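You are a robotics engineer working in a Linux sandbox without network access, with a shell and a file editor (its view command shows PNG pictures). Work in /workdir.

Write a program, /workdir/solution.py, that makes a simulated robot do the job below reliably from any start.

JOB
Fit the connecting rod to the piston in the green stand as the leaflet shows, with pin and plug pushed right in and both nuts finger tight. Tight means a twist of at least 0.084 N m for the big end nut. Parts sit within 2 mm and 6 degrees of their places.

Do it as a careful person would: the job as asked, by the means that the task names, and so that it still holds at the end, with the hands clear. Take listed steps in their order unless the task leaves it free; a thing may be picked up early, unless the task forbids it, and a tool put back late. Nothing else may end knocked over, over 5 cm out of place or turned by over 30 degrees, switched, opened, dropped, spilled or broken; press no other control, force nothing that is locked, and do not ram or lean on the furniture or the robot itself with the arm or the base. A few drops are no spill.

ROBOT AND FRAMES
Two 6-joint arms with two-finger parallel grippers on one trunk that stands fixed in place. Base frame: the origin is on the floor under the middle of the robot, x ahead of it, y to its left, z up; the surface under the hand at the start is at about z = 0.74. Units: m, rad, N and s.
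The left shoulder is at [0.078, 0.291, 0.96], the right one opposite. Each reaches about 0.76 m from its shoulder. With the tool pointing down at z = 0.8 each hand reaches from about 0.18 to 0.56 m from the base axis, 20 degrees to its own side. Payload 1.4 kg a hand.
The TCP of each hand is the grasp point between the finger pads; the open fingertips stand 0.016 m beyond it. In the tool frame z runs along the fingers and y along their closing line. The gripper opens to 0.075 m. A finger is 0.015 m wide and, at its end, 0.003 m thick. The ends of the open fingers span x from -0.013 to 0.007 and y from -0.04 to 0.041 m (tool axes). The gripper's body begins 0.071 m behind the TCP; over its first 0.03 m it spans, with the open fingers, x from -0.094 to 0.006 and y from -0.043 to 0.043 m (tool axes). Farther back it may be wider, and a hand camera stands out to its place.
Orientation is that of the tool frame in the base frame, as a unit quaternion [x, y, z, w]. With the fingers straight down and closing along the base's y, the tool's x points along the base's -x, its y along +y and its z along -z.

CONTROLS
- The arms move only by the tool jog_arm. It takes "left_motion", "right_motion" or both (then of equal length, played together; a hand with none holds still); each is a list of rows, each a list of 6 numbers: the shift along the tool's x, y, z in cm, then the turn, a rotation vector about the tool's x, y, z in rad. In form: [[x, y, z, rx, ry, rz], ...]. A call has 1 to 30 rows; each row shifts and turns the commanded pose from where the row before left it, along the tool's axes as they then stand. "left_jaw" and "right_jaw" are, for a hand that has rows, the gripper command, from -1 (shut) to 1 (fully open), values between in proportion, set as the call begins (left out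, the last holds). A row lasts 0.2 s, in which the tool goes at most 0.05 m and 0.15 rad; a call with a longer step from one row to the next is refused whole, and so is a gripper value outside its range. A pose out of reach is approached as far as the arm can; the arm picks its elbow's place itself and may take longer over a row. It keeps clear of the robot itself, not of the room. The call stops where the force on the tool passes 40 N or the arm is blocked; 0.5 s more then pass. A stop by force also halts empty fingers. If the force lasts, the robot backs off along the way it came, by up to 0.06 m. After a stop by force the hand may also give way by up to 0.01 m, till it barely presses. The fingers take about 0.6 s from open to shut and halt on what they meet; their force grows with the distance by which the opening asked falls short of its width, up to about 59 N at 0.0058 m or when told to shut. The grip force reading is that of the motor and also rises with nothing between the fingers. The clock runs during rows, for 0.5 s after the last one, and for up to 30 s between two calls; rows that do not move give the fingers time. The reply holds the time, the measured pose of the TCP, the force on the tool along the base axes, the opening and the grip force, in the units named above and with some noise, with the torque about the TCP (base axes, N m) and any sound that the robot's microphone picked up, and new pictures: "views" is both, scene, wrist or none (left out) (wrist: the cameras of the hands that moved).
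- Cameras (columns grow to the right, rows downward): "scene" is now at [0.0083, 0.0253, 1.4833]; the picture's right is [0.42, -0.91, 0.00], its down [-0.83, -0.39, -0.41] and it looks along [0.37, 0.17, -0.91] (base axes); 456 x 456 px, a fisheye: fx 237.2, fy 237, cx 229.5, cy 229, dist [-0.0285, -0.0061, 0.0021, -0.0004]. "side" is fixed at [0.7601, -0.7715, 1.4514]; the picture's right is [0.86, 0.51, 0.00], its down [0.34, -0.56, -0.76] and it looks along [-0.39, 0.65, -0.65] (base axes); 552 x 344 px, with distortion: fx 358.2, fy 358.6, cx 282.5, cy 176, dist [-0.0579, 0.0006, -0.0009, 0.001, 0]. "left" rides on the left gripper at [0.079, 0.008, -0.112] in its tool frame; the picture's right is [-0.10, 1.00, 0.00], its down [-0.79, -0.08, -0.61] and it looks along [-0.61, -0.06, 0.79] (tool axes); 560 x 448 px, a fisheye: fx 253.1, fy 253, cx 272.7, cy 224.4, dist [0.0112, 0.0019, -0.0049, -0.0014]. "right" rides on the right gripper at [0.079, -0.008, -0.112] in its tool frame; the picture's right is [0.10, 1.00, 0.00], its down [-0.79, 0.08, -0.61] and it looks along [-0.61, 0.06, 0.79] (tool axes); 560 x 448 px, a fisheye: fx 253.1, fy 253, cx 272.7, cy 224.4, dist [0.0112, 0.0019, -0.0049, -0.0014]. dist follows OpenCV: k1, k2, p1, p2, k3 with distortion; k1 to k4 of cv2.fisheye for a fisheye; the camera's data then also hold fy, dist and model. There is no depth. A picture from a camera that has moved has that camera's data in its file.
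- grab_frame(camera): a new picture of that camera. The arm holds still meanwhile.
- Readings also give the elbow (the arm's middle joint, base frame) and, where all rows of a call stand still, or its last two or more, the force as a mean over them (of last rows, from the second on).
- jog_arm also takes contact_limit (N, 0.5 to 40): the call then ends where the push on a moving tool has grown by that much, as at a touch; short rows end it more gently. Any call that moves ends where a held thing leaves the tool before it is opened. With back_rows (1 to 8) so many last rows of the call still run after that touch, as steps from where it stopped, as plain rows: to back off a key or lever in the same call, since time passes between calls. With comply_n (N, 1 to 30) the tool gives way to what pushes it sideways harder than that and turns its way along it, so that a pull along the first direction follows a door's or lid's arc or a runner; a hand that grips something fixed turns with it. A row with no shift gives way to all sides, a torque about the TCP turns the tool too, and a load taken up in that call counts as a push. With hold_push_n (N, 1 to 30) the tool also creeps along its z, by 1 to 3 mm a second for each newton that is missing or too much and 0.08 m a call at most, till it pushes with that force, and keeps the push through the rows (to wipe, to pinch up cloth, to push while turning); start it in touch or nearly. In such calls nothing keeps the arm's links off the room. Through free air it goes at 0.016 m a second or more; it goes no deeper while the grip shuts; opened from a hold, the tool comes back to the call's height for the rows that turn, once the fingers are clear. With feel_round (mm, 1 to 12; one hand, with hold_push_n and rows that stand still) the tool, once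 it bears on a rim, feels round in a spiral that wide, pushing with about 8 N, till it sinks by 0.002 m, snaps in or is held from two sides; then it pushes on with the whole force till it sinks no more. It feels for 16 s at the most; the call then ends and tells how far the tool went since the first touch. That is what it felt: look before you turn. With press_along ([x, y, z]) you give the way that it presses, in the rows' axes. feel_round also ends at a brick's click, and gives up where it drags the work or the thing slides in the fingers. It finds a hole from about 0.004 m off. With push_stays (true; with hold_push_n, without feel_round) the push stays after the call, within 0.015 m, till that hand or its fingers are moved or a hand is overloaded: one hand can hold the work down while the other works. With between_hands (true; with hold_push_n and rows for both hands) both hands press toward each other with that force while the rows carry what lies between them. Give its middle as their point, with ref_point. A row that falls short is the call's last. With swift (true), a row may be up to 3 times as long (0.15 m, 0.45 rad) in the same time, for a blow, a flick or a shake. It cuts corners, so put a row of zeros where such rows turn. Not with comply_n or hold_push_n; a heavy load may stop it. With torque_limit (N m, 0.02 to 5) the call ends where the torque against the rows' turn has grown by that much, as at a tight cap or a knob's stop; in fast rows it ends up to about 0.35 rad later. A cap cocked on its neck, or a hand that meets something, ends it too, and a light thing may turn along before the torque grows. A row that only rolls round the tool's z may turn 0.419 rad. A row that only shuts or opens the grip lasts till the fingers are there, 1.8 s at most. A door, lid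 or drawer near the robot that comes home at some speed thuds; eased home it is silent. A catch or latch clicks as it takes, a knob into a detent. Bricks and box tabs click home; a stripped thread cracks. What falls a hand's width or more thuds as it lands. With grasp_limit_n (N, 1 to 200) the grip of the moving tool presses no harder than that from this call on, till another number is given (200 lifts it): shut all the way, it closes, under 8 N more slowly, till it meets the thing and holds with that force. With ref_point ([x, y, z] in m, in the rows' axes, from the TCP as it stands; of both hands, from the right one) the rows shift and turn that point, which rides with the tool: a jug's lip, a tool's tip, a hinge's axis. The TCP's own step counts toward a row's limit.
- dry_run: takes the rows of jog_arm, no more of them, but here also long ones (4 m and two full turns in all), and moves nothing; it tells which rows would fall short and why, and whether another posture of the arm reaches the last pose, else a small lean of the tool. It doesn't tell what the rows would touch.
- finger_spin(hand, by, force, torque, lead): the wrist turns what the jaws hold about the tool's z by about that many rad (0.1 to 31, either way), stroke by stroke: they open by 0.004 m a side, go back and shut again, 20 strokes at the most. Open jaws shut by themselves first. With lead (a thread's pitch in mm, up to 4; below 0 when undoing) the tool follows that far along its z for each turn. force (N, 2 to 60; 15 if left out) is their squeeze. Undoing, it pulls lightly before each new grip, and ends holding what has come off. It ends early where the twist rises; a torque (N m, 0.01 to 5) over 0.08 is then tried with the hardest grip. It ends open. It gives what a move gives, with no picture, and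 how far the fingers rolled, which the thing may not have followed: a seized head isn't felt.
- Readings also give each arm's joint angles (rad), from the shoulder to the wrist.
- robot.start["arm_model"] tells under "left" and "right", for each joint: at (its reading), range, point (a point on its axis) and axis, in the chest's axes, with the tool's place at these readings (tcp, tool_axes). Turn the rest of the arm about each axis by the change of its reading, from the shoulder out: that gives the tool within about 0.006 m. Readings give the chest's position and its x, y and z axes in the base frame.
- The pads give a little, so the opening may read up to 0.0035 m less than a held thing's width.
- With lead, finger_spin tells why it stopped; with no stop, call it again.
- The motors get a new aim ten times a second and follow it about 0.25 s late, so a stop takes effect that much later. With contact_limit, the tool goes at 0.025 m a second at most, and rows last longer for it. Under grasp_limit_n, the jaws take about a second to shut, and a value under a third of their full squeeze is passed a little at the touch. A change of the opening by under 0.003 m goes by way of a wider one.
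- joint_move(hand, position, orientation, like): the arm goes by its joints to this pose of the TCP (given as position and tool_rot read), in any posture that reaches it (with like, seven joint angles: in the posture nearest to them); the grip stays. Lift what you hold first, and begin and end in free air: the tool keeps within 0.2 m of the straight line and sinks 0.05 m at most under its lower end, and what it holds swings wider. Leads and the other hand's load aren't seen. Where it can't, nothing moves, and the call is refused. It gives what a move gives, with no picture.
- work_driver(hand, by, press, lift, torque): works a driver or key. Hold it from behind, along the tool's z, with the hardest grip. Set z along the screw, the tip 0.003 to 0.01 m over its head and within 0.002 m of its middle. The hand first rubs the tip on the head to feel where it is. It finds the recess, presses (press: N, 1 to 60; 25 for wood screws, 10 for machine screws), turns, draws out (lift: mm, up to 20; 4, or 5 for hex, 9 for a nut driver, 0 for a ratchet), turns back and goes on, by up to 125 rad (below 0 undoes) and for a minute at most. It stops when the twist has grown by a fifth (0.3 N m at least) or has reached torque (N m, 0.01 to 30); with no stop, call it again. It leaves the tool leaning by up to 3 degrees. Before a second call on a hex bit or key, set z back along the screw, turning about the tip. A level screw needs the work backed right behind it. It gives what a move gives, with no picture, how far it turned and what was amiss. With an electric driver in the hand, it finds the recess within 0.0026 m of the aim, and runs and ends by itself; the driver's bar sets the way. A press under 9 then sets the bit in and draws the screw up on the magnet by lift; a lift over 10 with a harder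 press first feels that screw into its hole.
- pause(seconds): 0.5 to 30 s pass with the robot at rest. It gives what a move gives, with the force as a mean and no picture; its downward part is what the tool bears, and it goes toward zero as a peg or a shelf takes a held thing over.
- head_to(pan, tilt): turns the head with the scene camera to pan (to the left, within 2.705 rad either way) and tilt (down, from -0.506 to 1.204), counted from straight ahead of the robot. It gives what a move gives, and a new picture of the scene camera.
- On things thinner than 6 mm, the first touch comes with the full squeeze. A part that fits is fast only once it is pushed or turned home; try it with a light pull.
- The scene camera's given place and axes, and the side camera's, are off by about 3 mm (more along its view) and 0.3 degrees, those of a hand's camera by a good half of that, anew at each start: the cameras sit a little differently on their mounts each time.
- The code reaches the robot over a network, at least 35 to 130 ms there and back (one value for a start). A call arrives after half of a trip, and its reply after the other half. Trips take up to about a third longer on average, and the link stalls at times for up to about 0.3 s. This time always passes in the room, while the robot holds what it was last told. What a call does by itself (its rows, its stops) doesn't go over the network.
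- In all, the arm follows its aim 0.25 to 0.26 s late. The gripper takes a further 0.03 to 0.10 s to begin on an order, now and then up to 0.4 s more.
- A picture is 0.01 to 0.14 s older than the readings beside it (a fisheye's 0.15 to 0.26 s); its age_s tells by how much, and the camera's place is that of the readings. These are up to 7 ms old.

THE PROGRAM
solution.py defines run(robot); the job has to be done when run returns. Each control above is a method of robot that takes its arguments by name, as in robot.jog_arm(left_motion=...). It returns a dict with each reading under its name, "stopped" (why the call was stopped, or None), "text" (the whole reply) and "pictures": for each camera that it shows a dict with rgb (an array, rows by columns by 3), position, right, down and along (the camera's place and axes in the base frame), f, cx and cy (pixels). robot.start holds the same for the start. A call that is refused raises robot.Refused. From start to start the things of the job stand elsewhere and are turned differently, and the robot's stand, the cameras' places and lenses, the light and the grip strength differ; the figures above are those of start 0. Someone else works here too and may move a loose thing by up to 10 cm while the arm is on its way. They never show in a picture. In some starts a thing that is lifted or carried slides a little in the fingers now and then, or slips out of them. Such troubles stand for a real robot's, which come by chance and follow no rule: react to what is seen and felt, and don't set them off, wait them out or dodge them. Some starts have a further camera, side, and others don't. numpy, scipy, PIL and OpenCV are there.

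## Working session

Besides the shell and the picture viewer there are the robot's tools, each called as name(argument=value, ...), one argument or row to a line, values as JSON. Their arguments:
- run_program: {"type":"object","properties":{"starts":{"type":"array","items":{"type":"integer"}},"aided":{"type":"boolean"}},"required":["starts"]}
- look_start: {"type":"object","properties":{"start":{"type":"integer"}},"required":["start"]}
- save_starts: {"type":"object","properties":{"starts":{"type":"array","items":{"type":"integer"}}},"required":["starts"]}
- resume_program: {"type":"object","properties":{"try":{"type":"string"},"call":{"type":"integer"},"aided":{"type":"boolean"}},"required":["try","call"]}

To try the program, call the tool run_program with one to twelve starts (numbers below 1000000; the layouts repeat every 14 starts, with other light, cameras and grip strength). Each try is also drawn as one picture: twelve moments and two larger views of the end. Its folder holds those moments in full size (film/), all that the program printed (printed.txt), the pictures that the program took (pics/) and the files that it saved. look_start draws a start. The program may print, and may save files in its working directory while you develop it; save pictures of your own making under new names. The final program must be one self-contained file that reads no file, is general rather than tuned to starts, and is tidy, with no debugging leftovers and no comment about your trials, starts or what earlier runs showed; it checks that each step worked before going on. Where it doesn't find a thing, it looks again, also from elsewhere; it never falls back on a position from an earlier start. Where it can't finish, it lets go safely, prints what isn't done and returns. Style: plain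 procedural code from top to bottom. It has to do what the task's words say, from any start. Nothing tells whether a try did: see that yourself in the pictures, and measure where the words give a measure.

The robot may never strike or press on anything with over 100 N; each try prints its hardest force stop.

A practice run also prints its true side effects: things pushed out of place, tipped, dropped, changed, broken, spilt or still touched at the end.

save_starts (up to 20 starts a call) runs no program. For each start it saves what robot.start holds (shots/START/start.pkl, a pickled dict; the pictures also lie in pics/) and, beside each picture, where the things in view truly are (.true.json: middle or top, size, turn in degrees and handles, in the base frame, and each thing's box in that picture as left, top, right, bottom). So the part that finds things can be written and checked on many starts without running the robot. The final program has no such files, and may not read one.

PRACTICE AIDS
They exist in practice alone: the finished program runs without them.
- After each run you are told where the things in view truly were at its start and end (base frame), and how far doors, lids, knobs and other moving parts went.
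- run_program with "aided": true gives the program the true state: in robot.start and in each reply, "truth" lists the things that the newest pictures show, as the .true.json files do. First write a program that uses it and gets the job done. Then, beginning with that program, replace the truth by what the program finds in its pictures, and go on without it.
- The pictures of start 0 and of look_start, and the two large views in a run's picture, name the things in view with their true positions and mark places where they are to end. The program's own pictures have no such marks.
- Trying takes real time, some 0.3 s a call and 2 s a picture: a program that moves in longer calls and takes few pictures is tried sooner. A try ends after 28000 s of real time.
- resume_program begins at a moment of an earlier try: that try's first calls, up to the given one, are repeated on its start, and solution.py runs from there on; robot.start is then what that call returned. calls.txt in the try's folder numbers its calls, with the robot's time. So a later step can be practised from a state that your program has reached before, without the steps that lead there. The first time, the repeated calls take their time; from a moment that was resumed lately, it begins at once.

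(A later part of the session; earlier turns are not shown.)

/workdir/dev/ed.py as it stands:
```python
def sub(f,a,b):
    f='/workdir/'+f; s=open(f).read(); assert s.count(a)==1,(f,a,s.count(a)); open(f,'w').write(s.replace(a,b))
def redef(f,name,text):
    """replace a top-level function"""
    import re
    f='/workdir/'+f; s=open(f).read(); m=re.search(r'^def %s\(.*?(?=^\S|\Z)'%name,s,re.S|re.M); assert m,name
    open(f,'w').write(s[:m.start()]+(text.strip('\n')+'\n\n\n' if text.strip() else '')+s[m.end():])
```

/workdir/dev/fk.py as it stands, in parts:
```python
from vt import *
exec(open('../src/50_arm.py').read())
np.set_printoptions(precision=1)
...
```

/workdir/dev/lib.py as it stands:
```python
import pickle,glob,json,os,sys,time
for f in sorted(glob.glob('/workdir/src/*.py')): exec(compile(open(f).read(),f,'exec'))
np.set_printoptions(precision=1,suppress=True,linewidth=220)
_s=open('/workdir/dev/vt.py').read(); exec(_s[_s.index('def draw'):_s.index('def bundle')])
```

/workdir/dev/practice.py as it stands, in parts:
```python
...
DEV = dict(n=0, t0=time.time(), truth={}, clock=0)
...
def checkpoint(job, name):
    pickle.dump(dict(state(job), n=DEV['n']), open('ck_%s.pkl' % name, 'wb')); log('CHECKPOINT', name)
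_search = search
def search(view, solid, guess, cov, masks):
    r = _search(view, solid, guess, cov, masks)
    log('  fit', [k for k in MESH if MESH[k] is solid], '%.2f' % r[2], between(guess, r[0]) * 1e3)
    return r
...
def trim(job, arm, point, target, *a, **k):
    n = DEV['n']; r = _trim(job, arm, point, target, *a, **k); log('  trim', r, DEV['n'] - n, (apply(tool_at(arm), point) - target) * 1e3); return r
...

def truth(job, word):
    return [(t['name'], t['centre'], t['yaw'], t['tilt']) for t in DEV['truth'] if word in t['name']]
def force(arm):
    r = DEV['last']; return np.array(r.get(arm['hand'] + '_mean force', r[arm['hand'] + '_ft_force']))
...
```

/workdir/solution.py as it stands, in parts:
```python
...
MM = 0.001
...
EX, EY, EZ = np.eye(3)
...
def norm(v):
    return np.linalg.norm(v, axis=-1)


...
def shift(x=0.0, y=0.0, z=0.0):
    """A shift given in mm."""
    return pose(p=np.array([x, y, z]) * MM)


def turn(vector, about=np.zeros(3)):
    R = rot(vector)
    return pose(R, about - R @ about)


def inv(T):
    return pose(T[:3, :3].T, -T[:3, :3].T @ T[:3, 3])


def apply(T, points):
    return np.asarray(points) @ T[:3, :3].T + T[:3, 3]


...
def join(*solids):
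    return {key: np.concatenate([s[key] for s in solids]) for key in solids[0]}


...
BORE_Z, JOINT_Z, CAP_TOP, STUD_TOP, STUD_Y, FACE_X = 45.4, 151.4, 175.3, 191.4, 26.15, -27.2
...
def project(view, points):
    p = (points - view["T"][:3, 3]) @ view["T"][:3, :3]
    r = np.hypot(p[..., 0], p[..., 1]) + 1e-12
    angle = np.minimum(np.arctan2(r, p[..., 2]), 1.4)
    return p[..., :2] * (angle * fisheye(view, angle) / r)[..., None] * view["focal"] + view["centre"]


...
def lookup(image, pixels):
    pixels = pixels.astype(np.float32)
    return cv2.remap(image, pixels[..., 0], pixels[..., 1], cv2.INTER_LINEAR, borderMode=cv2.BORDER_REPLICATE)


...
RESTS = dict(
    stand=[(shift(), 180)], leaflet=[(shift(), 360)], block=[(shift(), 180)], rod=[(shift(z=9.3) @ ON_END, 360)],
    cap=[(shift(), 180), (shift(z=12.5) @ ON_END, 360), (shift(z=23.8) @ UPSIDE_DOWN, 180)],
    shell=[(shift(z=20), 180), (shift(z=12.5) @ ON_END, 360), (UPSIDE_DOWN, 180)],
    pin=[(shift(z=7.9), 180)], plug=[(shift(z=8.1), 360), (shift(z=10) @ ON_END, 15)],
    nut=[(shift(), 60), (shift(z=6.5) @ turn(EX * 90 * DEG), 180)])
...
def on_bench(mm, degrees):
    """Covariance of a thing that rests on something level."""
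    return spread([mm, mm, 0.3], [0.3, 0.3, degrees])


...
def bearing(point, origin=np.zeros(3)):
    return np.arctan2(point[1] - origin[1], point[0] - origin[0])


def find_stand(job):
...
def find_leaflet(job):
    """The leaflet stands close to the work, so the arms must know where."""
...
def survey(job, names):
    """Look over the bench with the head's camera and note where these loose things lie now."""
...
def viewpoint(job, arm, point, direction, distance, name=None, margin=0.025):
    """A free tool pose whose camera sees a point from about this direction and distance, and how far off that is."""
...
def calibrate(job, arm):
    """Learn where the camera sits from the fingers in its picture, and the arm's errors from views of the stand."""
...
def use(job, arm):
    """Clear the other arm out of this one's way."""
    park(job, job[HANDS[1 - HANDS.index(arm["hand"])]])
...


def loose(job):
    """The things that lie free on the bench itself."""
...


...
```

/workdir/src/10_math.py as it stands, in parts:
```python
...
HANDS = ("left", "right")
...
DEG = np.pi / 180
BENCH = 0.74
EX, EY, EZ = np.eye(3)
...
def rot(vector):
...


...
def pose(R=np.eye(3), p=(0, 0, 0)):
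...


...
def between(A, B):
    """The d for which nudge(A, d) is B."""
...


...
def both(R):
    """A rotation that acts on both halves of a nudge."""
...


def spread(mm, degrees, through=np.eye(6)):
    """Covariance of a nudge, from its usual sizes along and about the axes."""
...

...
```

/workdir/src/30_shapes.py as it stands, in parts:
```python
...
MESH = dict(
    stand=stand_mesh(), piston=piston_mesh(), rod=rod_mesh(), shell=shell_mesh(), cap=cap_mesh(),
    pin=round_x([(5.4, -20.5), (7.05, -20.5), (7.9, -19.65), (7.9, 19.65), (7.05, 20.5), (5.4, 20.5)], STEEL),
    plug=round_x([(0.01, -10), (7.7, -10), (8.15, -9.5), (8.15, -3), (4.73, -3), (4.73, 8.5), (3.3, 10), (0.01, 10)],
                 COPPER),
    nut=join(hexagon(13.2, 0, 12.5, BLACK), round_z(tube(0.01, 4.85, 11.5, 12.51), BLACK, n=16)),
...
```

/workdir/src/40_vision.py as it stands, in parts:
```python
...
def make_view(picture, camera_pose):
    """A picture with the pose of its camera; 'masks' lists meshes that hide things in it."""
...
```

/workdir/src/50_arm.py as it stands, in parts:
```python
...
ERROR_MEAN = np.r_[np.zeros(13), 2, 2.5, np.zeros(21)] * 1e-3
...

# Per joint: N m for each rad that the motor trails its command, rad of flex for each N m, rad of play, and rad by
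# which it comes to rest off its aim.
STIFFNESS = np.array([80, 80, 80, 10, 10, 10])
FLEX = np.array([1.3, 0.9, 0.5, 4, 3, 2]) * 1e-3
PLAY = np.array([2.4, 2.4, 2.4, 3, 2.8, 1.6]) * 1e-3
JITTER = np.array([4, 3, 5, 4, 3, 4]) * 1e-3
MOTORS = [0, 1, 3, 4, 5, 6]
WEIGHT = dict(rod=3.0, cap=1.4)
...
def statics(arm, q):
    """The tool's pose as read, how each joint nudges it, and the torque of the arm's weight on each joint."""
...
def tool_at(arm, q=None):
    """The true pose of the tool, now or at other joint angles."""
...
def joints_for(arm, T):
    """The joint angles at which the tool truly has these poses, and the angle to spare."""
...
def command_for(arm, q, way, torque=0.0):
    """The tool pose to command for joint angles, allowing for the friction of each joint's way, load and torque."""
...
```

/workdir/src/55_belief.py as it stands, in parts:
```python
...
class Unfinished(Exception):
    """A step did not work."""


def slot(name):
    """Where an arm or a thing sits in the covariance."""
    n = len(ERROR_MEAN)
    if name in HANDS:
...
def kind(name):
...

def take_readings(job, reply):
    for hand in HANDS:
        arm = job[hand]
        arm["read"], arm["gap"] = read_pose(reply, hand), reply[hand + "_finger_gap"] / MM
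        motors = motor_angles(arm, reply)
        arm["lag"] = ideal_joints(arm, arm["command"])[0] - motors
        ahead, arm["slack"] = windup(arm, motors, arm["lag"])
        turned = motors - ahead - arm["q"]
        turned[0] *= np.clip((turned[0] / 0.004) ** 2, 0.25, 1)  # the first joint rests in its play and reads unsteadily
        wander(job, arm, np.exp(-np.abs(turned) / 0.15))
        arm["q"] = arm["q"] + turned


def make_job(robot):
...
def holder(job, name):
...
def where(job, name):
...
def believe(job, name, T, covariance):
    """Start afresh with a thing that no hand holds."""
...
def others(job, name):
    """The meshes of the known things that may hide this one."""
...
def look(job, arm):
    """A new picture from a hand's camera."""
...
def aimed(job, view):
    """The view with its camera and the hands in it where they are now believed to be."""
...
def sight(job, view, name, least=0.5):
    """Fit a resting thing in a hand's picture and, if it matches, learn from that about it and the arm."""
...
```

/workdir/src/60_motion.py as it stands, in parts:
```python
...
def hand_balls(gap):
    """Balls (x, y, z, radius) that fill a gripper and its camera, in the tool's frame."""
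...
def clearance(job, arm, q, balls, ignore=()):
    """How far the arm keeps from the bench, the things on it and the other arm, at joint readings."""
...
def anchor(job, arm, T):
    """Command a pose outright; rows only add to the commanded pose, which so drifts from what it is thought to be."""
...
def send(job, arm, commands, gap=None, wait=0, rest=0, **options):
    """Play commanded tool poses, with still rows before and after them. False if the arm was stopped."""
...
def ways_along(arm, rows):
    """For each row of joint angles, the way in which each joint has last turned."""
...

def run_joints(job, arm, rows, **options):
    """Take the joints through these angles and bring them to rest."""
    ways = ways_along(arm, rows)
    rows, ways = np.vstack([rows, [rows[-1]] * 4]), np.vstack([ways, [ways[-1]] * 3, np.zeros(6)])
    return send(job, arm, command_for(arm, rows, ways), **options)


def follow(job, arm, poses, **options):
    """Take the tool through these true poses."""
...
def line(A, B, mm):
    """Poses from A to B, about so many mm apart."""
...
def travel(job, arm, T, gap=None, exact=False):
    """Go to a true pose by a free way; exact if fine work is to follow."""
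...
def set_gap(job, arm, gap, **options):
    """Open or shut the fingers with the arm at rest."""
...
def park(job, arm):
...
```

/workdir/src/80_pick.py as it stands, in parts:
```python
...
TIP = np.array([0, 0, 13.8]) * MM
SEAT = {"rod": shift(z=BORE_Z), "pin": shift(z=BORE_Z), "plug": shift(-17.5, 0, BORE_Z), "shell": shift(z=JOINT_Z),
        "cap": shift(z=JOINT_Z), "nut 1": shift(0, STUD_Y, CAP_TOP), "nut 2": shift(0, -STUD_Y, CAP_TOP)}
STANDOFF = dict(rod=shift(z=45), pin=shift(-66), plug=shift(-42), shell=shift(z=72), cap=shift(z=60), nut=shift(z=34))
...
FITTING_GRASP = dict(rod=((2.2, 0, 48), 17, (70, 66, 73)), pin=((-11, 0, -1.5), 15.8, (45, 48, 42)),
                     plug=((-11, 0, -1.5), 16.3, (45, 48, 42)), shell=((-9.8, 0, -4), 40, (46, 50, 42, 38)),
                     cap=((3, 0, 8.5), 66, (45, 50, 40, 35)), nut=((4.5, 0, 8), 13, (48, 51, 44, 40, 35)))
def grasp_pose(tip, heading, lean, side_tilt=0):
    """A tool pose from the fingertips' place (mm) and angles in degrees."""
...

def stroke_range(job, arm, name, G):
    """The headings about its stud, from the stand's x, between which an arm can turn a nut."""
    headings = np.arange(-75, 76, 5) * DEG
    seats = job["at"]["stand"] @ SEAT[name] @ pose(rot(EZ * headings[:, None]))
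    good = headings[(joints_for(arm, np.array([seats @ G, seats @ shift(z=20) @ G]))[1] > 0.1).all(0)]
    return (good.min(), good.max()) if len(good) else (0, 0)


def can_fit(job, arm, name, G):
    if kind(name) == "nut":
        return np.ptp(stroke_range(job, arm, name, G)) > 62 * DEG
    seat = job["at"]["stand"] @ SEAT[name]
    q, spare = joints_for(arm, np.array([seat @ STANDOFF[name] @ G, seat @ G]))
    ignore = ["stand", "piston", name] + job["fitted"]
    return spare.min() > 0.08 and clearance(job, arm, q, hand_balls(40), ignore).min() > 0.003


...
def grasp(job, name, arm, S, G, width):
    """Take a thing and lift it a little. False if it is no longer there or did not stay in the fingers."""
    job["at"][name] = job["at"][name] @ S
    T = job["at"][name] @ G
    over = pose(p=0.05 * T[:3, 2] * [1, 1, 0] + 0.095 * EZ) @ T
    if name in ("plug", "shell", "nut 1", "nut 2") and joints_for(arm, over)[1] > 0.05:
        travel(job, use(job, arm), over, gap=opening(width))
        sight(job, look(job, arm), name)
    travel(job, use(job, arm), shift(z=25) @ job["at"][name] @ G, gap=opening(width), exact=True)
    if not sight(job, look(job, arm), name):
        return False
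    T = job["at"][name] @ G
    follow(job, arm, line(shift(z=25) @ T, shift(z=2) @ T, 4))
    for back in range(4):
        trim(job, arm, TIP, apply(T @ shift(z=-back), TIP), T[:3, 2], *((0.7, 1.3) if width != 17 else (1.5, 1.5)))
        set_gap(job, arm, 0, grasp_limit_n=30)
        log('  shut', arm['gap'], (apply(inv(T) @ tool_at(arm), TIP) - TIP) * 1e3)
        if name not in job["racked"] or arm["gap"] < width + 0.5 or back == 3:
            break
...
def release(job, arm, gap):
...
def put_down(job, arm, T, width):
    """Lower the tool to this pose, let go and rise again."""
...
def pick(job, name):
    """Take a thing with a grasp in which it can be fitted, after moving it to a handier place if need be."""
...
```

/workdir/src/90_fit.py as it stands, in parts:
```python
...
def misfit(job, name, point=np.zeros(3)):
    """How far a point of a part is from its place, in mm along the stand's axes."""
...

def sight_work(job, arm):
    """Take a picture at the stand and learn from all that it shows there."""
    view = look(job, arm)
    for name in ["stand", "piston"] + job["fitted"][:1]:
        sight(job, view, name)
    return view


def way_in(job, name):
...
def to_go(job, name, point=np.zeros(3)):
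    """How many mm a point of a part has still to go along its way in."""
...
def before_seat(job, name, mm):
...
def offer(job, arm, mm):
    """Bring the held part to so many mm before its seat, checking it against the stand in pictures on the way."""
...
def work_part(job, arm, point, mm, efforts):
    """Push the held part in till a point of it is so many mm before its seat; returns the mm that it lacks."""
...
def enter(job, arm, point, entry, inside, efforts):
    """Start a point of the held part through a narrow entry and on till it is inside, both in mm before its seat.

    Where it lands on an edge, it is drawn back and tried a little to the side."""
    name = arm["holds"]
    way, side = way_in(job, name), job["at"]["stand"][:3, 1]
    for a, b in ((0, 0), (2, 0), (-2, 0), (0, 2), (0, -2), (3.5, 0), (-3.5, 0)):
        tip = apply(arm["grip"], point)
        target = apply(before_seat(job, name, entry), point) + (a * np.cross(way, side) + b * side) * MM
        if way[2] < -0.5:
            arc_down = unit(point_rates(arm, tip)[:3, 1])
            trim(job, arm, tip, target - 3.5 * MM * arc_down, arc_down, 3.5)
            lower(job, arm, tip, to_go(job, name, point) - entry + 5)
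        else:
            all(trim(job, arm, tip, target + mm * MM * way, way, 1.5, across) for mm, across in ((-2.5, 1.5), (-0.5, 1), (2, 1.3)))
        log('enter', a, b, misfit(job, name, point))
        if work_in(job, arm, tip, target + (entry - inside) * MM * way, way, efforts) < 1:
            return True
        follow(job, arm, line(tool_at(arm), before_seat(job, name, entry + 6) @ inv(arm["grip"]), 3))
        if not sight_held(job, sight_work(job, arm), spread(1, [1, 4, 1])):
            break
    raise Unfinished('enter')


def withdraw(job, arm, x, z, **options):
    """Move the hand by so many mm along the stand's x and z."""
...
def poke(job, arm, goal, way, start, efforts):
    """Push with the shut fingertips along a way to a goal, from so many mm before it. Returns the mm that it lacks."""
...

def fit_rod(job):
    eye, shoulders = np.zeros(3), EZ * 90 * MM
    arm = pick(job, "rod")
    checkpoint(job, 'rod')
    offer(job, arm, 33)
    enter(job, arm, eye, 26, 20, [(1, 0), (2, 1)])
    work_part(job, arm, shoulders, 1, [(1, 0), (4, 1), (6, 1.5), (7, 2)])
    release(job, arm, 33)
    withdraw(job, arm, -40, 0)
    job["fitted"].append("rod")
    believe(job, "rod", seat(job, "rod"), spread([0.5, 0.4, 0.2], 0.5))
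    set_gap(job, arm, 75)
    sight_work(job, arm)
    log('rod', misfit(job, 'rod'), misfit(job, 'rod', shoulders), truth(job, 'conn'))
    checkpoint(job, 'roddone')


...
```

View /workdir/v/b.png

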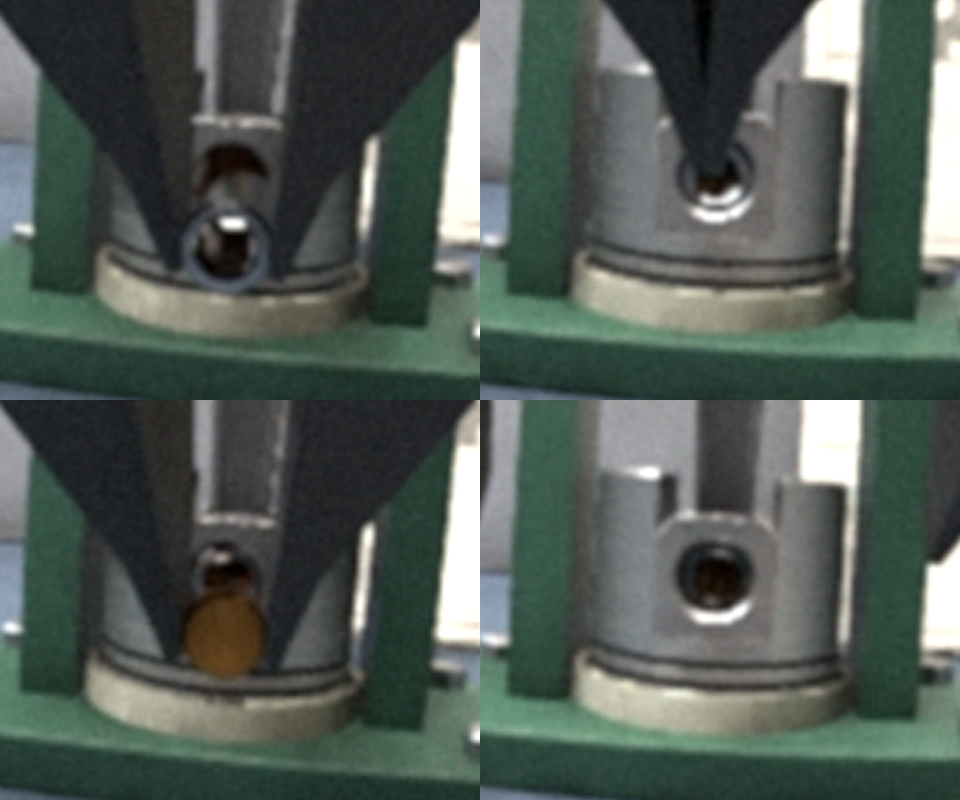

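View /workdir/v/a.png

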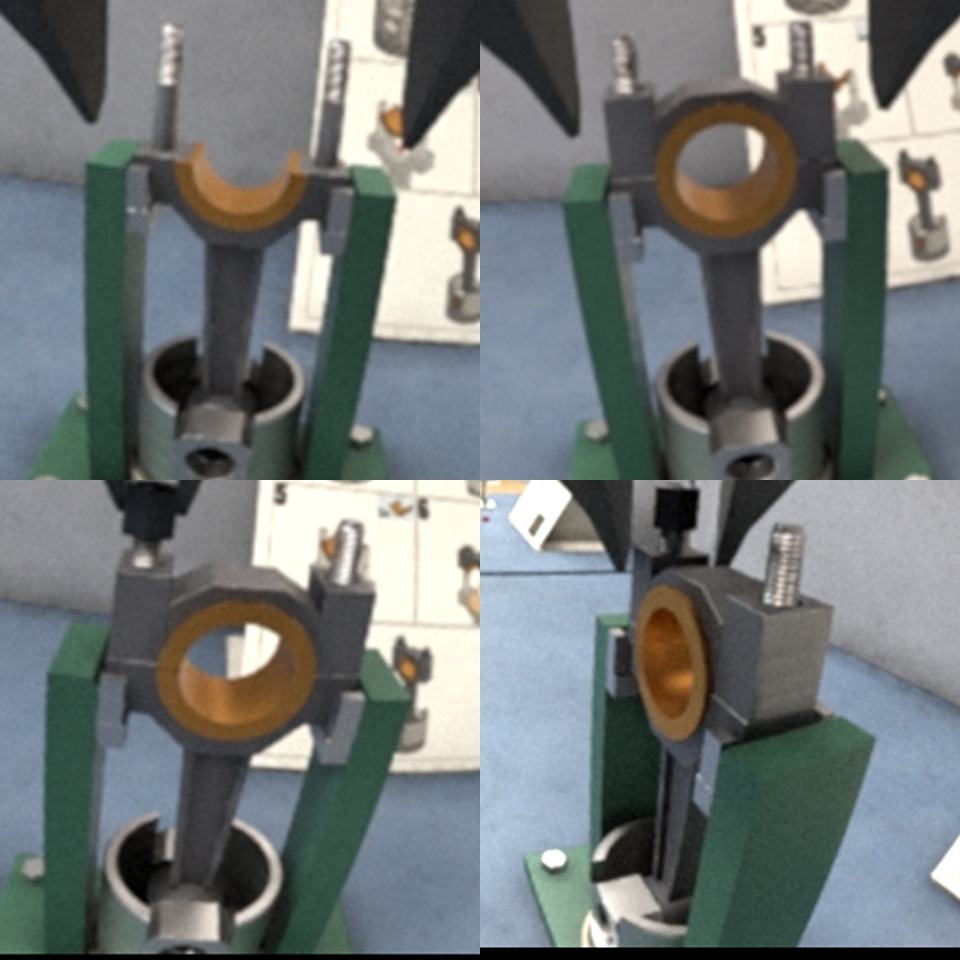

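```bash
cd /workdir; cat > dev/t15.py <<'E'
exec(open('/workdir/dev/lib.py').read())
import copy
log=lambda *a:None
def load(d,n):
    P=pickle.load(open(f'runs/{d}/p{n:04d}.pkl','rb')); job=P['job']; hand=list(P['pictures'])[0]
    v=make_view(P['pictures'][hand],None); v['arm']=job[hand]; aimed(job,v); return job,v
for d,n,name,want in [('016_start0',146,'rod',1),('022_start0',200,'pin',1),('022_start0',233,'pin',1),('016_start0',146,'pin',0),('022_start0',233,'plug',0),('022_start0',283,'shell',1),('022_start0',313,'shell',0),('016_start0',146,'shell',0),('023_start0',321,'cap',1),('022_start0',283,'cap',0),('022_start0',313,'cap',0),('023_start0',368,'nut 1',1),('023_start0',356,'nut 1',1),('023_start0',368,'nut 2',0),('023_start0',321,'nut 1',0),('023_start0',321,'nut 2',0)]:
    job,v=load(d,n); arm=v['arm']
    at=slot(arm['hand']).start+np.arange(6); job['cov'][at,at]+=1.5e-3**2
    sight(job,v,'stand'); aimed(job,v)
    S=job['at']['stand']@SEAT[name]
    masks=others(job,name) if name not in('pin','plug') else []
    cov=spread([1,1,4] if name not in('pin','plug') else [4,.5,.5],[2,2,30] if 'nut' in name else [4,1,1],both(S[:3,:3]))
    T,_,sc=search(v,MESH[kind(name)],S,cov,masks)
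    print(d,n,name,want,'%.2f'%sc,between(S,T)[:3]*1e3,between(S,T)[3:]/DEG)
E
python3 dev/t15.py
```

```text
016_start0 146 rod 1 0.80 [-0.6 -0.1 -0.4] [-0.2  0.3  0.3]
022_start0 200 pin 1 0.41 [-0.8 -0.  -0.1] [ 0.  -0.1 -0.1]
022_start0 233 pin 1 0.35 [-0.5  0.1 -0.1] [-0.  -0.  -0.1]
016_start0 146 pin 0 0.19 [-2.5 -0.1 -0.3] [-0.1  0.1  0.2]
022_start0 233 plug 0 0.61 [2.1 0.2 0.3] [ 0.1  0.2 -0.1]
022_start0 283 shell 1 0.85 [-0.  -0.1  0.1] [-0.9  0.1 -0.1]
022_start0 313 shell 0 0.31 [ 0.  -1.2  2.3] [-0.5  0.2 -0.1]
016_start0 146 shell 0 0.30 [ 0.1  1.  -4.4] [-1.4 -0.  -0.3]
023_start0 321 cap 1 0.67 [-0.4 -0.1  0.5] [ 0.1 -0.6  0.3]
022_start0 283 cap 0 0.16 [ 0.   0.3 -0.4] [-0.1  0.  -0.1]
022_start0 313 cap 0 0.22 [-0.1  0.1 -0.7] [ 0. -0. -0.]
023_start0 368 nut 1 1 0.74 [-0.1  0.2  7.1] [ -0.7  -0.4 -54.2]
023_start0 356 nut 1 1 0.70 [-0.1 -0.2  8.2] [-0.3 -1.   0.1]
023_start0 368 nut 2 0 0.32 [-0.   0.2  5.3] [ -0.3  -0.3 -18.8]
023_start0 321 nut 1 0 0.35 [0.  0.3 3. ] [ -0.3   0.1 -11.4]
023_start0 321 nut 2 0 0.50 [0.2 0.9 3.3] [ -0.7  -0.  -57.3]
```

```bash
cd /workdir; cat > dev/t16.py <<'E'
exec(open('/workdir/dev/lib.py').read())
job=pickle.load(open('runs/023_start0/ck_nuton.pkl','rb'))
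for h in HANDS: job[h]['error']=ERROR_MEAN.copy()
for x,y,a in [(.57,0,0),(.57,.1,0),(.545,-.332,-45),(.545,.262,45),(.62,.15,0),(.62,-.05,0)]:
  S=pose(rot(EZ*a*DEG),[x,y,BENCH])
  for name in ('nut 1','nut 2'):
    for h in HANDS:
        out=[]
        for lean in (48,55,62,70,78):
            G=grasp_pose((4.5,0,11),0,lean); hs=np.arange(-140,141,5)
            ok=joints_for(job[h],S@SEAT[name]@pose(rot(EZ*hs[:,None]*DEG))@G)[1]>0.1
            out.append('%4d..%4d (%3d)'%(hs[ok].min(),hs[ok].max(),np.ptp(hs[ok])) if ok.any() else '       -       ')
        print(x,y,name,h[0],*out)
E
python3 dev/t16.py
```

```text
0.57 0 nut 1 l  -80..  25 (105)  -85..  30 (115)  -90..  35 (125)  -95..  35 (130)  -95..  40 (135)
0.57 0 nut 1 r  -10..  75 ( 85)  -20..  85 (105)  -25..  90 (115)  -30..  95 (125)  -30..  95 (125)
0.57 0 nut 2 l  -75..  10 ( 85)  -85..  20 (105)  -90..  25 (115)  -95..  30 (125)  -95..  30 (125)
0.57 0 nut 2 r  -25..  80 (105)  -30..  85 (115)  -35..  90 (125)  -35..  95 (130)  -40..  95 (135)
0.57 0.1 nut 1 l  -85..  45 (130)  -85..  50 (135)  -90..  50 (140)  -90..  50 (140)  -90..  50 (140)
0.57 0.1 nut 1 r        -          15..  65 ( 50)    0..  80 ( 80)   -5..  85 ( 90)  -15..  95 (110)
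0.57 0.1 nut 2 l  -85..  35 (120)  -85..  40 (125)  -90..  40 (130)  -90..  45 (135)  -95..  45 (140)
0.57 0.1 nut 2 r   10..  65 ( 55)   -5..  75 ( 80)  -10..  85 ( 95)  -20..  90 (110)  -25..  95 (120)
0.545 -0.332 nut 1 l        -               -               -               -               -       
0.545 -0.332 nut 1 r  -30.. 115 (145)  -30.. 115 (145)  -30.. 115 (145)  -30.. 115 (145)  -25.. 115 (140)
0.545 -0.332 nut 2 l        -               -               -               -               -       
0.545 -0.332 nut 2 r  -40.. 115 (155)  -40.. 115 (155)  -35.. 115 (150)  -35.. 110 (145)  -30.. 110 (140)
0.545 0.262 nut 1 l -125..  30 (155) -125..  30 (155) -125..  30 (155) -120..  25 (145) -120..  25 (145)
0.545 0.262 nut 1 r        -               -               -               -         -15..  25 ( 40)
0.545 0.262 nut 2 l -125..  20 (145) -125..  20 (145) -125..  20 (145) -125..  20 (145) -120..  20 (140)
0.545 0.262 nut 2 r        -               -               -               -         -20..  25 ( 45)
0.62 0.15 nut 1 l  -65..  40 (105)  -70..  45 (115)  -75..  50 (125)  -80..  55 (135)  -80..  55 (135)
0.62 0.15 nut 1 r        -               -               -          30..  50 ( 20)   15..  65 ( 50)
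0.62 0.15 nut 2 l  -65..  30 ( 95)  -75..  40 (115)  -75..  40 (115)  -80..  45 (125)  -85..  50 (135)
0.62 0.15 nut 2 r        -               -          20..  55 ( 35)    5..  70 ( 65)   -5..  80 ( 85)
0.62 -0.05 nut 1 l  -45.. -15 ( 30)  -65..   5 ( 70)  -75..  15 ( 90)  -80..  20 (100)  -85..  25 (110)
0.62 -0.05 nut 1 r   -5..  60 ( 65)  -20..  70 ( 90)  -25..  75 (100)  -30..  85 (115)  -35..  85 (120)
0.62 -0.05 nut 2 l        -         -50.. -15 ( 35)  -70..   0 ( 70)  -75..  10 ( 85)  -85..  15 (100)
0.62 -0.05 nut 2 r  -20..  65 ( 85)  -30..  75 (105)  -35..  80 (115)  -40..  80 (120)  -40..  85 (125)
```

```bash
cd /workdir; cp -r src old/src_$(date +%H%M); cat > /tmp/e.py <<'E'
exec(open('/workdir/dev/ed.py').read())
sub('src/55_belief.py','''    """A step did not work."""
''','''    """A step did not work."""


class Slipped(Unfinished):
    """A thing fell out of the fingers."""
''')
sub('src/60_motion.py','''        take_readings(job, reply)
        if reply["stopped"] or "out of reach" in reply["text"]:
            anchor(job, arm, arm["read"])
            return False
    return True
''','''        take_readings(job, reply)
        slipped = arm["holds"] and (arm["gap"] < 6 or "left the tool" in str(reply["stopped"]))
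        if slipped or reply["stopped"] or "out of reach" in reply["text"]:
            anchor(job, arm, arm["read"])
            if slipped:
                raise Slipped("the %s slipped out of the fingers" % arm["holds"])
            return False
    return True
''')
redef('src/60_motion.py','run_joints','''
def run_joints(job, arm, rows, down=0.0, **options):
    """Take the joints through these angles, bearing down with so many N, and bring them to rest."""
    ways = ways_along(arm, rows)
    rows, ways = np.vstack([rows, [rows[-1]] * 3]) - SAG, np.vstack([ways, [ways[-1]] * 2, np.zeros(6)])
    torque = -down * statics(arm, rows)[1][:, 2]
    torque[-1] = 0
    return send(job, arm, command_for(arm, rows, ways, torque), **options)
''')
sub('src/50_arm.py','''# Per joint: N m for each rad that the motor trails its command, rad of flex for each N m, rad of play, and rad by
# which it comes to rest off its aim.
''','''# Per joint: N m for each rad that the motor trails its command, rad of flex for each N m, rad of play, rad by which
# it comes to rest to either side of its aim, and rad by which it sinks during a long move.
''')
sub('src/50_arm.py','''MOTORS = [''','''SAG = np.array([0, 3, 3, 0, 0, 0]) * 1e-3
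MOTORS = [''')
redef('src/80_pick.py','stroke_range','''
def seat(job, name, arm=None):
    """Where a part belongs, going by the part that carries it. A nut faces the arm that brings it."""
    carrier = "stand" if name == "rod" else "piston" if name in ("pin", "plug") else "rod"
    T = job["at"][carrier] @ inv(SEAT.get(carrier, shift())) @ SEAT[name]
    arm = arm or holder(job, name)
    if kind(name) == "nut" and arm:
        return T @ turn(EZ * (bearing(T[:3, 3], arm["base"]) - bearing(T[:3, 0])))
    return T
''')
redef('src/80_pick.py','can_fit','''
def can_fit(job, arm, name, G):
    T = seat(job, name, arm)
    q, spare = joints_for(arm, np.array([T @ STANDOFF[kind(name)] @ G, T @ G]))
    ignore = ["stand", "piston", name] + job["fitted"]
    return spare.min() > 0.08 and clearance(job, arm, q, hand_balls(40), ignore).min() > 0.003
''')
redef('src/90_fit.py','seat','')
redef('src/90_fit.py','sight_work','''
def sight_work(job, arm, name):
    """Take a picture at the stand, and learn from it where the hand and the seat of a part are."""
    view, wandering = look(job, arm), slot(arm["hand"]).start + np.arange(6)
    job["cov"][wandering, wandering] += (0.6 * PLAY) ** 2
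    for other in ["stand"] + dict(pin=["piston"], plug=["piston"], shell=["rod"]).get(name, []):
        sight(job, view, other)
    return view
''')
s=open('src/90_fit.py').read()
s=s[:s.index('def fit_rod')].replace('sight_work(job, arm)','sight_work(job, arm, name)').replace("    raise Unfinished('enter')","    return False")
s+='''def insert(job, arm):
    """Bring the held part into its seat, or as far as the fingers can follow. False if it does not go in."""
    name, origin = arm["holds"], np.zeros(3)
    lightly, firmly = [(0.5, 0), (2, 1)], [(1, 0), (4, 1), (6, 1.5), (7, 2)]
    if name == "rod":
        return (offer(job, arm, 33) and enter(job, arm, origin, 26, 19, lightly)
                and enter(job, arm, EZ * 90 * MM, 15, 2, firmly))
    if name == "pin":
        return (offer(job, arm, 52) and enter(job, arm, EX * 20.5 * MM, 47.7, 42, lightly)
                and work_part(job, arm, -EX * 10 * MM, 23.5, firmly[:3]) < 12)
    if name == "plug":
        return (offer(job, arm, 24) and enter(job, arm, EX * 10 * MM, 19.7, 9, lightly)
                and work_part(job, arm, origin, 3, [(1, 0), (3, 0.7)]) < 6)
    if name == "shell":
        return offer(job, arm, 20) and enter(job, arm, origin, 11, 8, [(0.3, 0), (1, 0.7)])
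    if name == "cap":
        return (offer(job, arm, 47) and enter(job, arm, origin, 40, 34, lightly)
                and work_part(job, arm, origin, 2, firmly) < 3)
    return offer(job, arm, 22) and enter(job, arm, origin, 16, 9.5, lightly)


def copper_in_mouth(job, view):
    """Whether the plug's head shows in the piston's mouth."""
    ring = rot(EX * np.arange(12)[:, None] * np.pi / 6) @ EY * MM
    pixels = project(view, apply(job["at"]["piston"] @ shift(FACE_X - 2, 0, BORE_Z), [6 * ring, 12 * ring]))
    colours = np.log(lookup(view["image"], pixels) + 6)
    head, around = np.median(colours[..., 0] - colours[..., 2], axis=1)
    log('  copper', head - around)
    return head - around > 0.5


def at_seat(job, arm, name, mm=0.0):
    """Look whether a part that was let go is at its seat, or about so many mm before it, and note how it sits."""
    T = before_seat(job, name, mm)
    slack = spread([4, 0.5, 0.5], 1.5, both(T[:3, :3])) if name in ("pin", "plug") else spread([1, 1, 4], [4, 3, 3])
    believe(job, name, T, slack + spread(0, [0, 0, 25]) * (kind(name) == "nut"))
    view = sight_work(job, arm, name)
    seen = sight(job, view, name, 0.3 if name in ("pin", "plug") else 0.55)
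    log('at_seat', name, seen, misfit(job, name), between(seat(job, name), where(job, name))[3:] / DEG, truth(job, name))
    return copper_in_mouth(job, view) if name == "plug" else seen


def is_home(job, name):
    off = between(seat(job, name), job["at"][name])
    return norm(off[:3]) < 1.7 * MM and norm(off[3:5] if kind(name) == "nut" else off[3:]) < 5 * DEG


def push_pin(job, arm):
    """Push the pin in till its end is inside the piston; the plug takes it the rest of the way."""
    mouth, way = apply(seat(job, "pin"), EX * (FACE_X + 1) * MM), way_in(job, "pin")
    lacking = poke(job, arm, mouth, way, to_go(job, "pin") - 4, [(0.5, 0), (3, 0), (6, 1), (9, 2)])
    withdraw(job, arm, -35, 10)
    return lacking < 3


def push_plug(job, arm):
    """Push the plug in till it stops, and look from the side whether it is flush."""
    head, way = apply(seat(job, "plug"), -EX * 10 * MM), way_in(job, "plug")
    for force in (8, 11, 14):
        log('poked', poke(job, arm, head + 3 * MM * way, way, 10, [(1, 0), (force / 2, 0), (force, 0.7)]))
        withdraw(job, arm, -35, 0)
        T = tool_at(arm)
        aside = rot(EZ * np.sign(bearing(head, arm["base"]) - bearing(way)) * 50 * DEG) @ way - 0.3 * EZ
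        travel(job, arm, viewpoint(job, arm, head - 5 * MM * way, aside, 0.19, "plug", 0.015)[0], gap=75)
        if at_seat(job, arm, "plug") and is_home(job, "plug"):
            return True
        travel(job, arm, T, exact=True)
    return False


# ---------------------------------------------------------------- turning the nuts

def stroke_plan(job, name):
    """An arm, and tool poses in the seat's frame that take it clockwise round a nut by one or two of its flats."""
    for span, lean in itertools.product((120, 60), (50, 56, 62, 68)):
        plans = [(arm, pose(rot(EZ * DEG * np.arange(first, first - span - 1, -7.5)[:, None])) @ grasp_pose((5, 0, 11), 0, lean))
                 for arm in ready_arms(job) for first in range(span - 100, 101, 5)]
        spare = [joints_for(arm, seat(job, name) @ sweep)[1].min() for arm, sweep in plans]
        if max(spare) > 0.08:
            log('strokes', span, lean, max(spare))
            return plans[np.argmax(spare)]
    raise Unfinished("no hand can turn the " + name)


def stroke(job, arm, sweep, feel):
    """Grip the nut and turn it. To feel is to stop on the way: true if the fingers then ride over its corners."""
    gaps = []
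    for poses in np.split(sweep[1:], [-6, -3] if feel else []):
        follow(job, arm, poses, gap=0, wait=0 if gaps else 3, down=1.0)
        gaps.append(arm["gap"])
    log('  stroke', np.array(gaps), between(sweep[-1], tool_at(arm)) * 1e3)
    return np.ptp(gaps) > 0.6


def tighten(job, name):
    """Turn a nut down its stud, stroke by stroke, till it sits on the cap and the fingers' grip turns it no more."""
    arm, strokes = stroke_plan(job, name)
    travel(job, use(job, arm), seat(job, name) @ shift(z=22) @ strokes[0], gap=28, exact=True)
    lead, stuck = np.zeros(3), 0
    for n in range(1500 // len(strokes)):
        if (n % 4 == 0 or stuck > 1) and not at_seat(job, arm, name, to_go(job, name)):
            job["at"][name] = seat(job, name)
        if stuck > 1 and is_home(job, name) or stuck > 5:
            break
        sweep = seat(job, name) @ strokes
        if n == 0:
            follow(job, arm, line(tool_at(arm), sweep[0], 4))
        trim(job, arm, TIP, apply(sweep[0], TIP), sweep[0][:3, 1], 4, 3)
        stuck = (stuck + 1) * stroke(job, arm, sweep, to_go(job, name) < 2)
        follow(job, arm, pose(p=np.linspace(0, lead, len(sweep) - 1)) @ sweep[-2::-1], gap=28, wait=2)
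        lead = np.clip(lead + 0.7 * (apply(sweep[0], TIP) - apply(tool_at(arm), TIP)), -8 * MM, 8 * MM)
        log('  back', between(sweep[0], tool_at(arm)) * 1e3, lead * 1e3)
    withdraw(job, arm, 0, 30)
    return stuck > 1 and is_home(job, name)


# ---------------------------------------------------------------- the job

def lose(job, name):
    """Note that a thing has fallen; it is first looked for below where it was."""
    job["fallen"].append(name)
    believe(job, name, pose(p=[*job["at"][name][:2, 3], BENCH]) @ RESTS[kind(name)][0][0], on_bench(5, 15))


def put_back(job, arm):
    """Lay the held thing down where it was picked up."""
    T = job["at"][arm["holds"]] @ inv(arm["grip"])
    travel(job, arm, shift(z=25) @ T, exact=True)
    put_down(job, arm, T, arm["gap"])


def place(job, name):
    """Fetch a part, set it into the work and let go. Returns the arm if the part is then seen there."""
    try:
        arm = holder(job, name) or pick(job, name)
        checkpoint(job, name)
        if not insert(job, arm):
            follow(job, arm, line(tool_at(arm), seat(job, name) @ STANDOFF[kind(name)] @ inv(arm["grip"]), 5))
            return put_back(job, arm)
    except Slipped as trouble:
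        print(trouble)
        arm = holder(job, name)
    near = norm(misfit(job, name)) < 80
    release(job, arm, min(arm["gap"] + 14, 75))
    if near:
        withdraw(job, arm, *dict(rod=(-40, 0), pin=(-22, 0), plug=(-15, 0), nut=(-5, 22)).get(kind(name), (-30, 15)))
        if name == "rod":
            set_gap(job, arm, 75)
        if at_seat(job, arm, name, dict(pin=21, plug=5, nut=7.5).get(kind(name), 0)):
            return arm
    return lose(job, name)


def fit_part(job, name):
    """Fit a part and check that it is home, trying again where it is not."""
    for _ in range(5):
        arm = place(job, name)
        if arm is None:
            continue
        checkpoint(job, name + 'in')
        if kind(name) == "nut":
            home = tighten(job, name)
        else:
            home = push_pin(job, arm) if name == "pin" else push_plug(job, arm) if name == "plug" else is_home(job, name)
        if home:
            job["fitted"].append(name)
            believe(job, name, seat(job, name), spread([0.5, 0.5, 0.2], 0.3))
            checkpoint(job, name + 'done')
            return
        if name not in ("rod", "shell", "cap"):
            break
        grasp(job, name, arm, shift(), inv(arm["grip"]), FITTING_GRASP[name][1])
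    raise Unfinished("the %s would not go home" % name)


def run(robot):
    job = make_job(robot)
    try:
        for hand in HANDS:
            anchor(job, job[hand], job[hand]["read"])
        find_stand(job)
        find_leaflet(job)
        survey(job, loose(job))
        for hand in HANDS:
            calibrate(job, use(job, job[hand]))
        checkpoint(job, 'cal')
        for name in SEAT:
            fit_part(job, name)
    except (Unfinished, robot.Refused) as trouble:
        print("Stopped: %s. Not fitted: %s." % (trouble, ", ".join(name for name in SEAT if name not in job["fitted"])))
    for hand in HANDS:
        park(job, job[hand])
'''
open('src/90_fit.py','w').write(s)
sub('dev/practice.py','''def truth(job, word):
    return [(t['name'], t['centre'], t['yaw'], t['tilt']) for t in DEV['truth'] if word in t['name']]''','''def truth(job, word):
    word = dict(rod='conn', pin='gud').get(word, word.split()[0])
    return [(t['centre'], t['yaw'], t['tilt']) for t in DEV['truth'] if word in t['name']]''')
sub('dev/practice.py',"open('ck_%s.pkl' % name, 'wb')","open('ck_%d.pkl' % DEV['n'], 'wb')")
E
python3 /tmp/e.py; echo "run = guarded(run)" > dev/x5.py; dev/build.sh dev/practice.py dev/x5.py; python3 -m pyflakes solution.py 2>/dev/null | head
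```

```text
1862 solution.py
```

```bash
cd /workdir; cat dev/t4.py dev/t5.py; ls dev; cat > dev/names.py <<'E'
import ast,builtins,sys,symtable
src=open(sys.argv[1]).read(); top=symtable.symtable(src,'s','exec')
defined={s.get_name() for s in top.get_symbols() if s.is_assigned() or s.is_imported() or s.is_namespace()}|set(dir(builtins))
used=set()
def walk(t):
    for s in t.get_symbols():
        if s.is_referenced() and (s.is_global() or t is top):
            used.add(s.get_name())
            if s.get_name() not in defined: print('undefined',s.get_name(),'in',t.get_name())
    for c in t.get_children(): walk(c)
walk(top)
print('unused',sorted(defined-used-set(dir(builtins))))
E
python3 dev/names.py solution.py
```

```text
from lib import *
import lib
lib.log=lambda *a: None
class Fake:
    def grab_frame(self,camera): return self.d
    def head_to(self,pan,tilt): self.d=pickle.load(open(f'../runs/007_start{s}/p{6 if pan<-.35 else 8 if pan>.35 else 10:04d}.pkl','rb'))
lib.park=lambda *a: None
J={}
for s in range(12):
    R=Fake(); R.start=pickle.load(open(f'../shots/{s}/start.pkl','rb')); job=make_job(R); t0=time.time(); out=[]
    for h in HANDS: job[h]['ready']=True; job[h]['q']=joints_for(job[h],rest_pose(job[h]))[0]
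    try:
        find_stand(job); find_leaflet(job); survey(job,loose(job))
    except Unfinished as e: print(s,e); continue
    T=job['at']['block']; T=job['at']['block']=T if T[:3,0]@job['at']['stand'][:3,0]>0 else T@HALF_TURN
    job['at']['pin']=T@shift(0,49.6,17.7); job['at']['plug']=T@shift(1.3,4.2,17.7)
    print(s,'%.0fs'%(time.time()-t0),[n for n in THINGS if n not in job['at']]); job.pop('robot'); J[s]=job
pickle.dump(J,open('layouts.pkl','wb'))
from lib import *
J=pickle.load(open('layouts.pkl','rb'))
for s,job in J.items():
    out=[]; t0=time.time()
    for name in THINGS[2:9]:
        if name not in job['at']: continue
        F=fitting_grasps(job,name)
        if not F: out.append(name+':NOFIT'); continue
        d=next(best_grasps(job,name,job['at'][name],F),None)
        try: out.append(name+':'+(d[0]['hand'][0] if d else 'via-'+handier_place(job,name,F)[0][0]['hand'][0]))
        except (Unfinished,ValueError): out.append(name+':NONE')
        job['at'][name]=job['at']['stand']@SEAT[name]; job['fitted'].append(name)
    print(s,'%.0fs'%(time.time()-t0),*out)
a2.py
a3.py
a4.py
a5.py
a6.py
build.sh
cal2.pkl
e1.py
e2.py
e3.py
e4.py
e5.py
ed.py
fake.py
fh.py
fk.py
fk2.py
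fs.py
fs2.py
kin.pkl
kin.py
last.sh
layouts.pkl
lib.py
mv0.py
mv1.py
mv2.py
p1.py
p2.py
p3.py
p4.py
p5.py
par.json
parts.pkl
practice.py
pv.py
shapes.py
show.py
standfits.pkl
standfits2.pkl
t1.py
t10.py
t11.py
t12.py
t13.py
t14.py
t15.py
t16.py
t2.py
t3.py
t4.py
t5.py
t6.py
t7.py
t8.py
t9.py
vt.py
x1.py
x2.py
x3.py
x4.py
x5.py
unused ['STUD_TOP', 'blend', 'force', 'os', 'restore']
```

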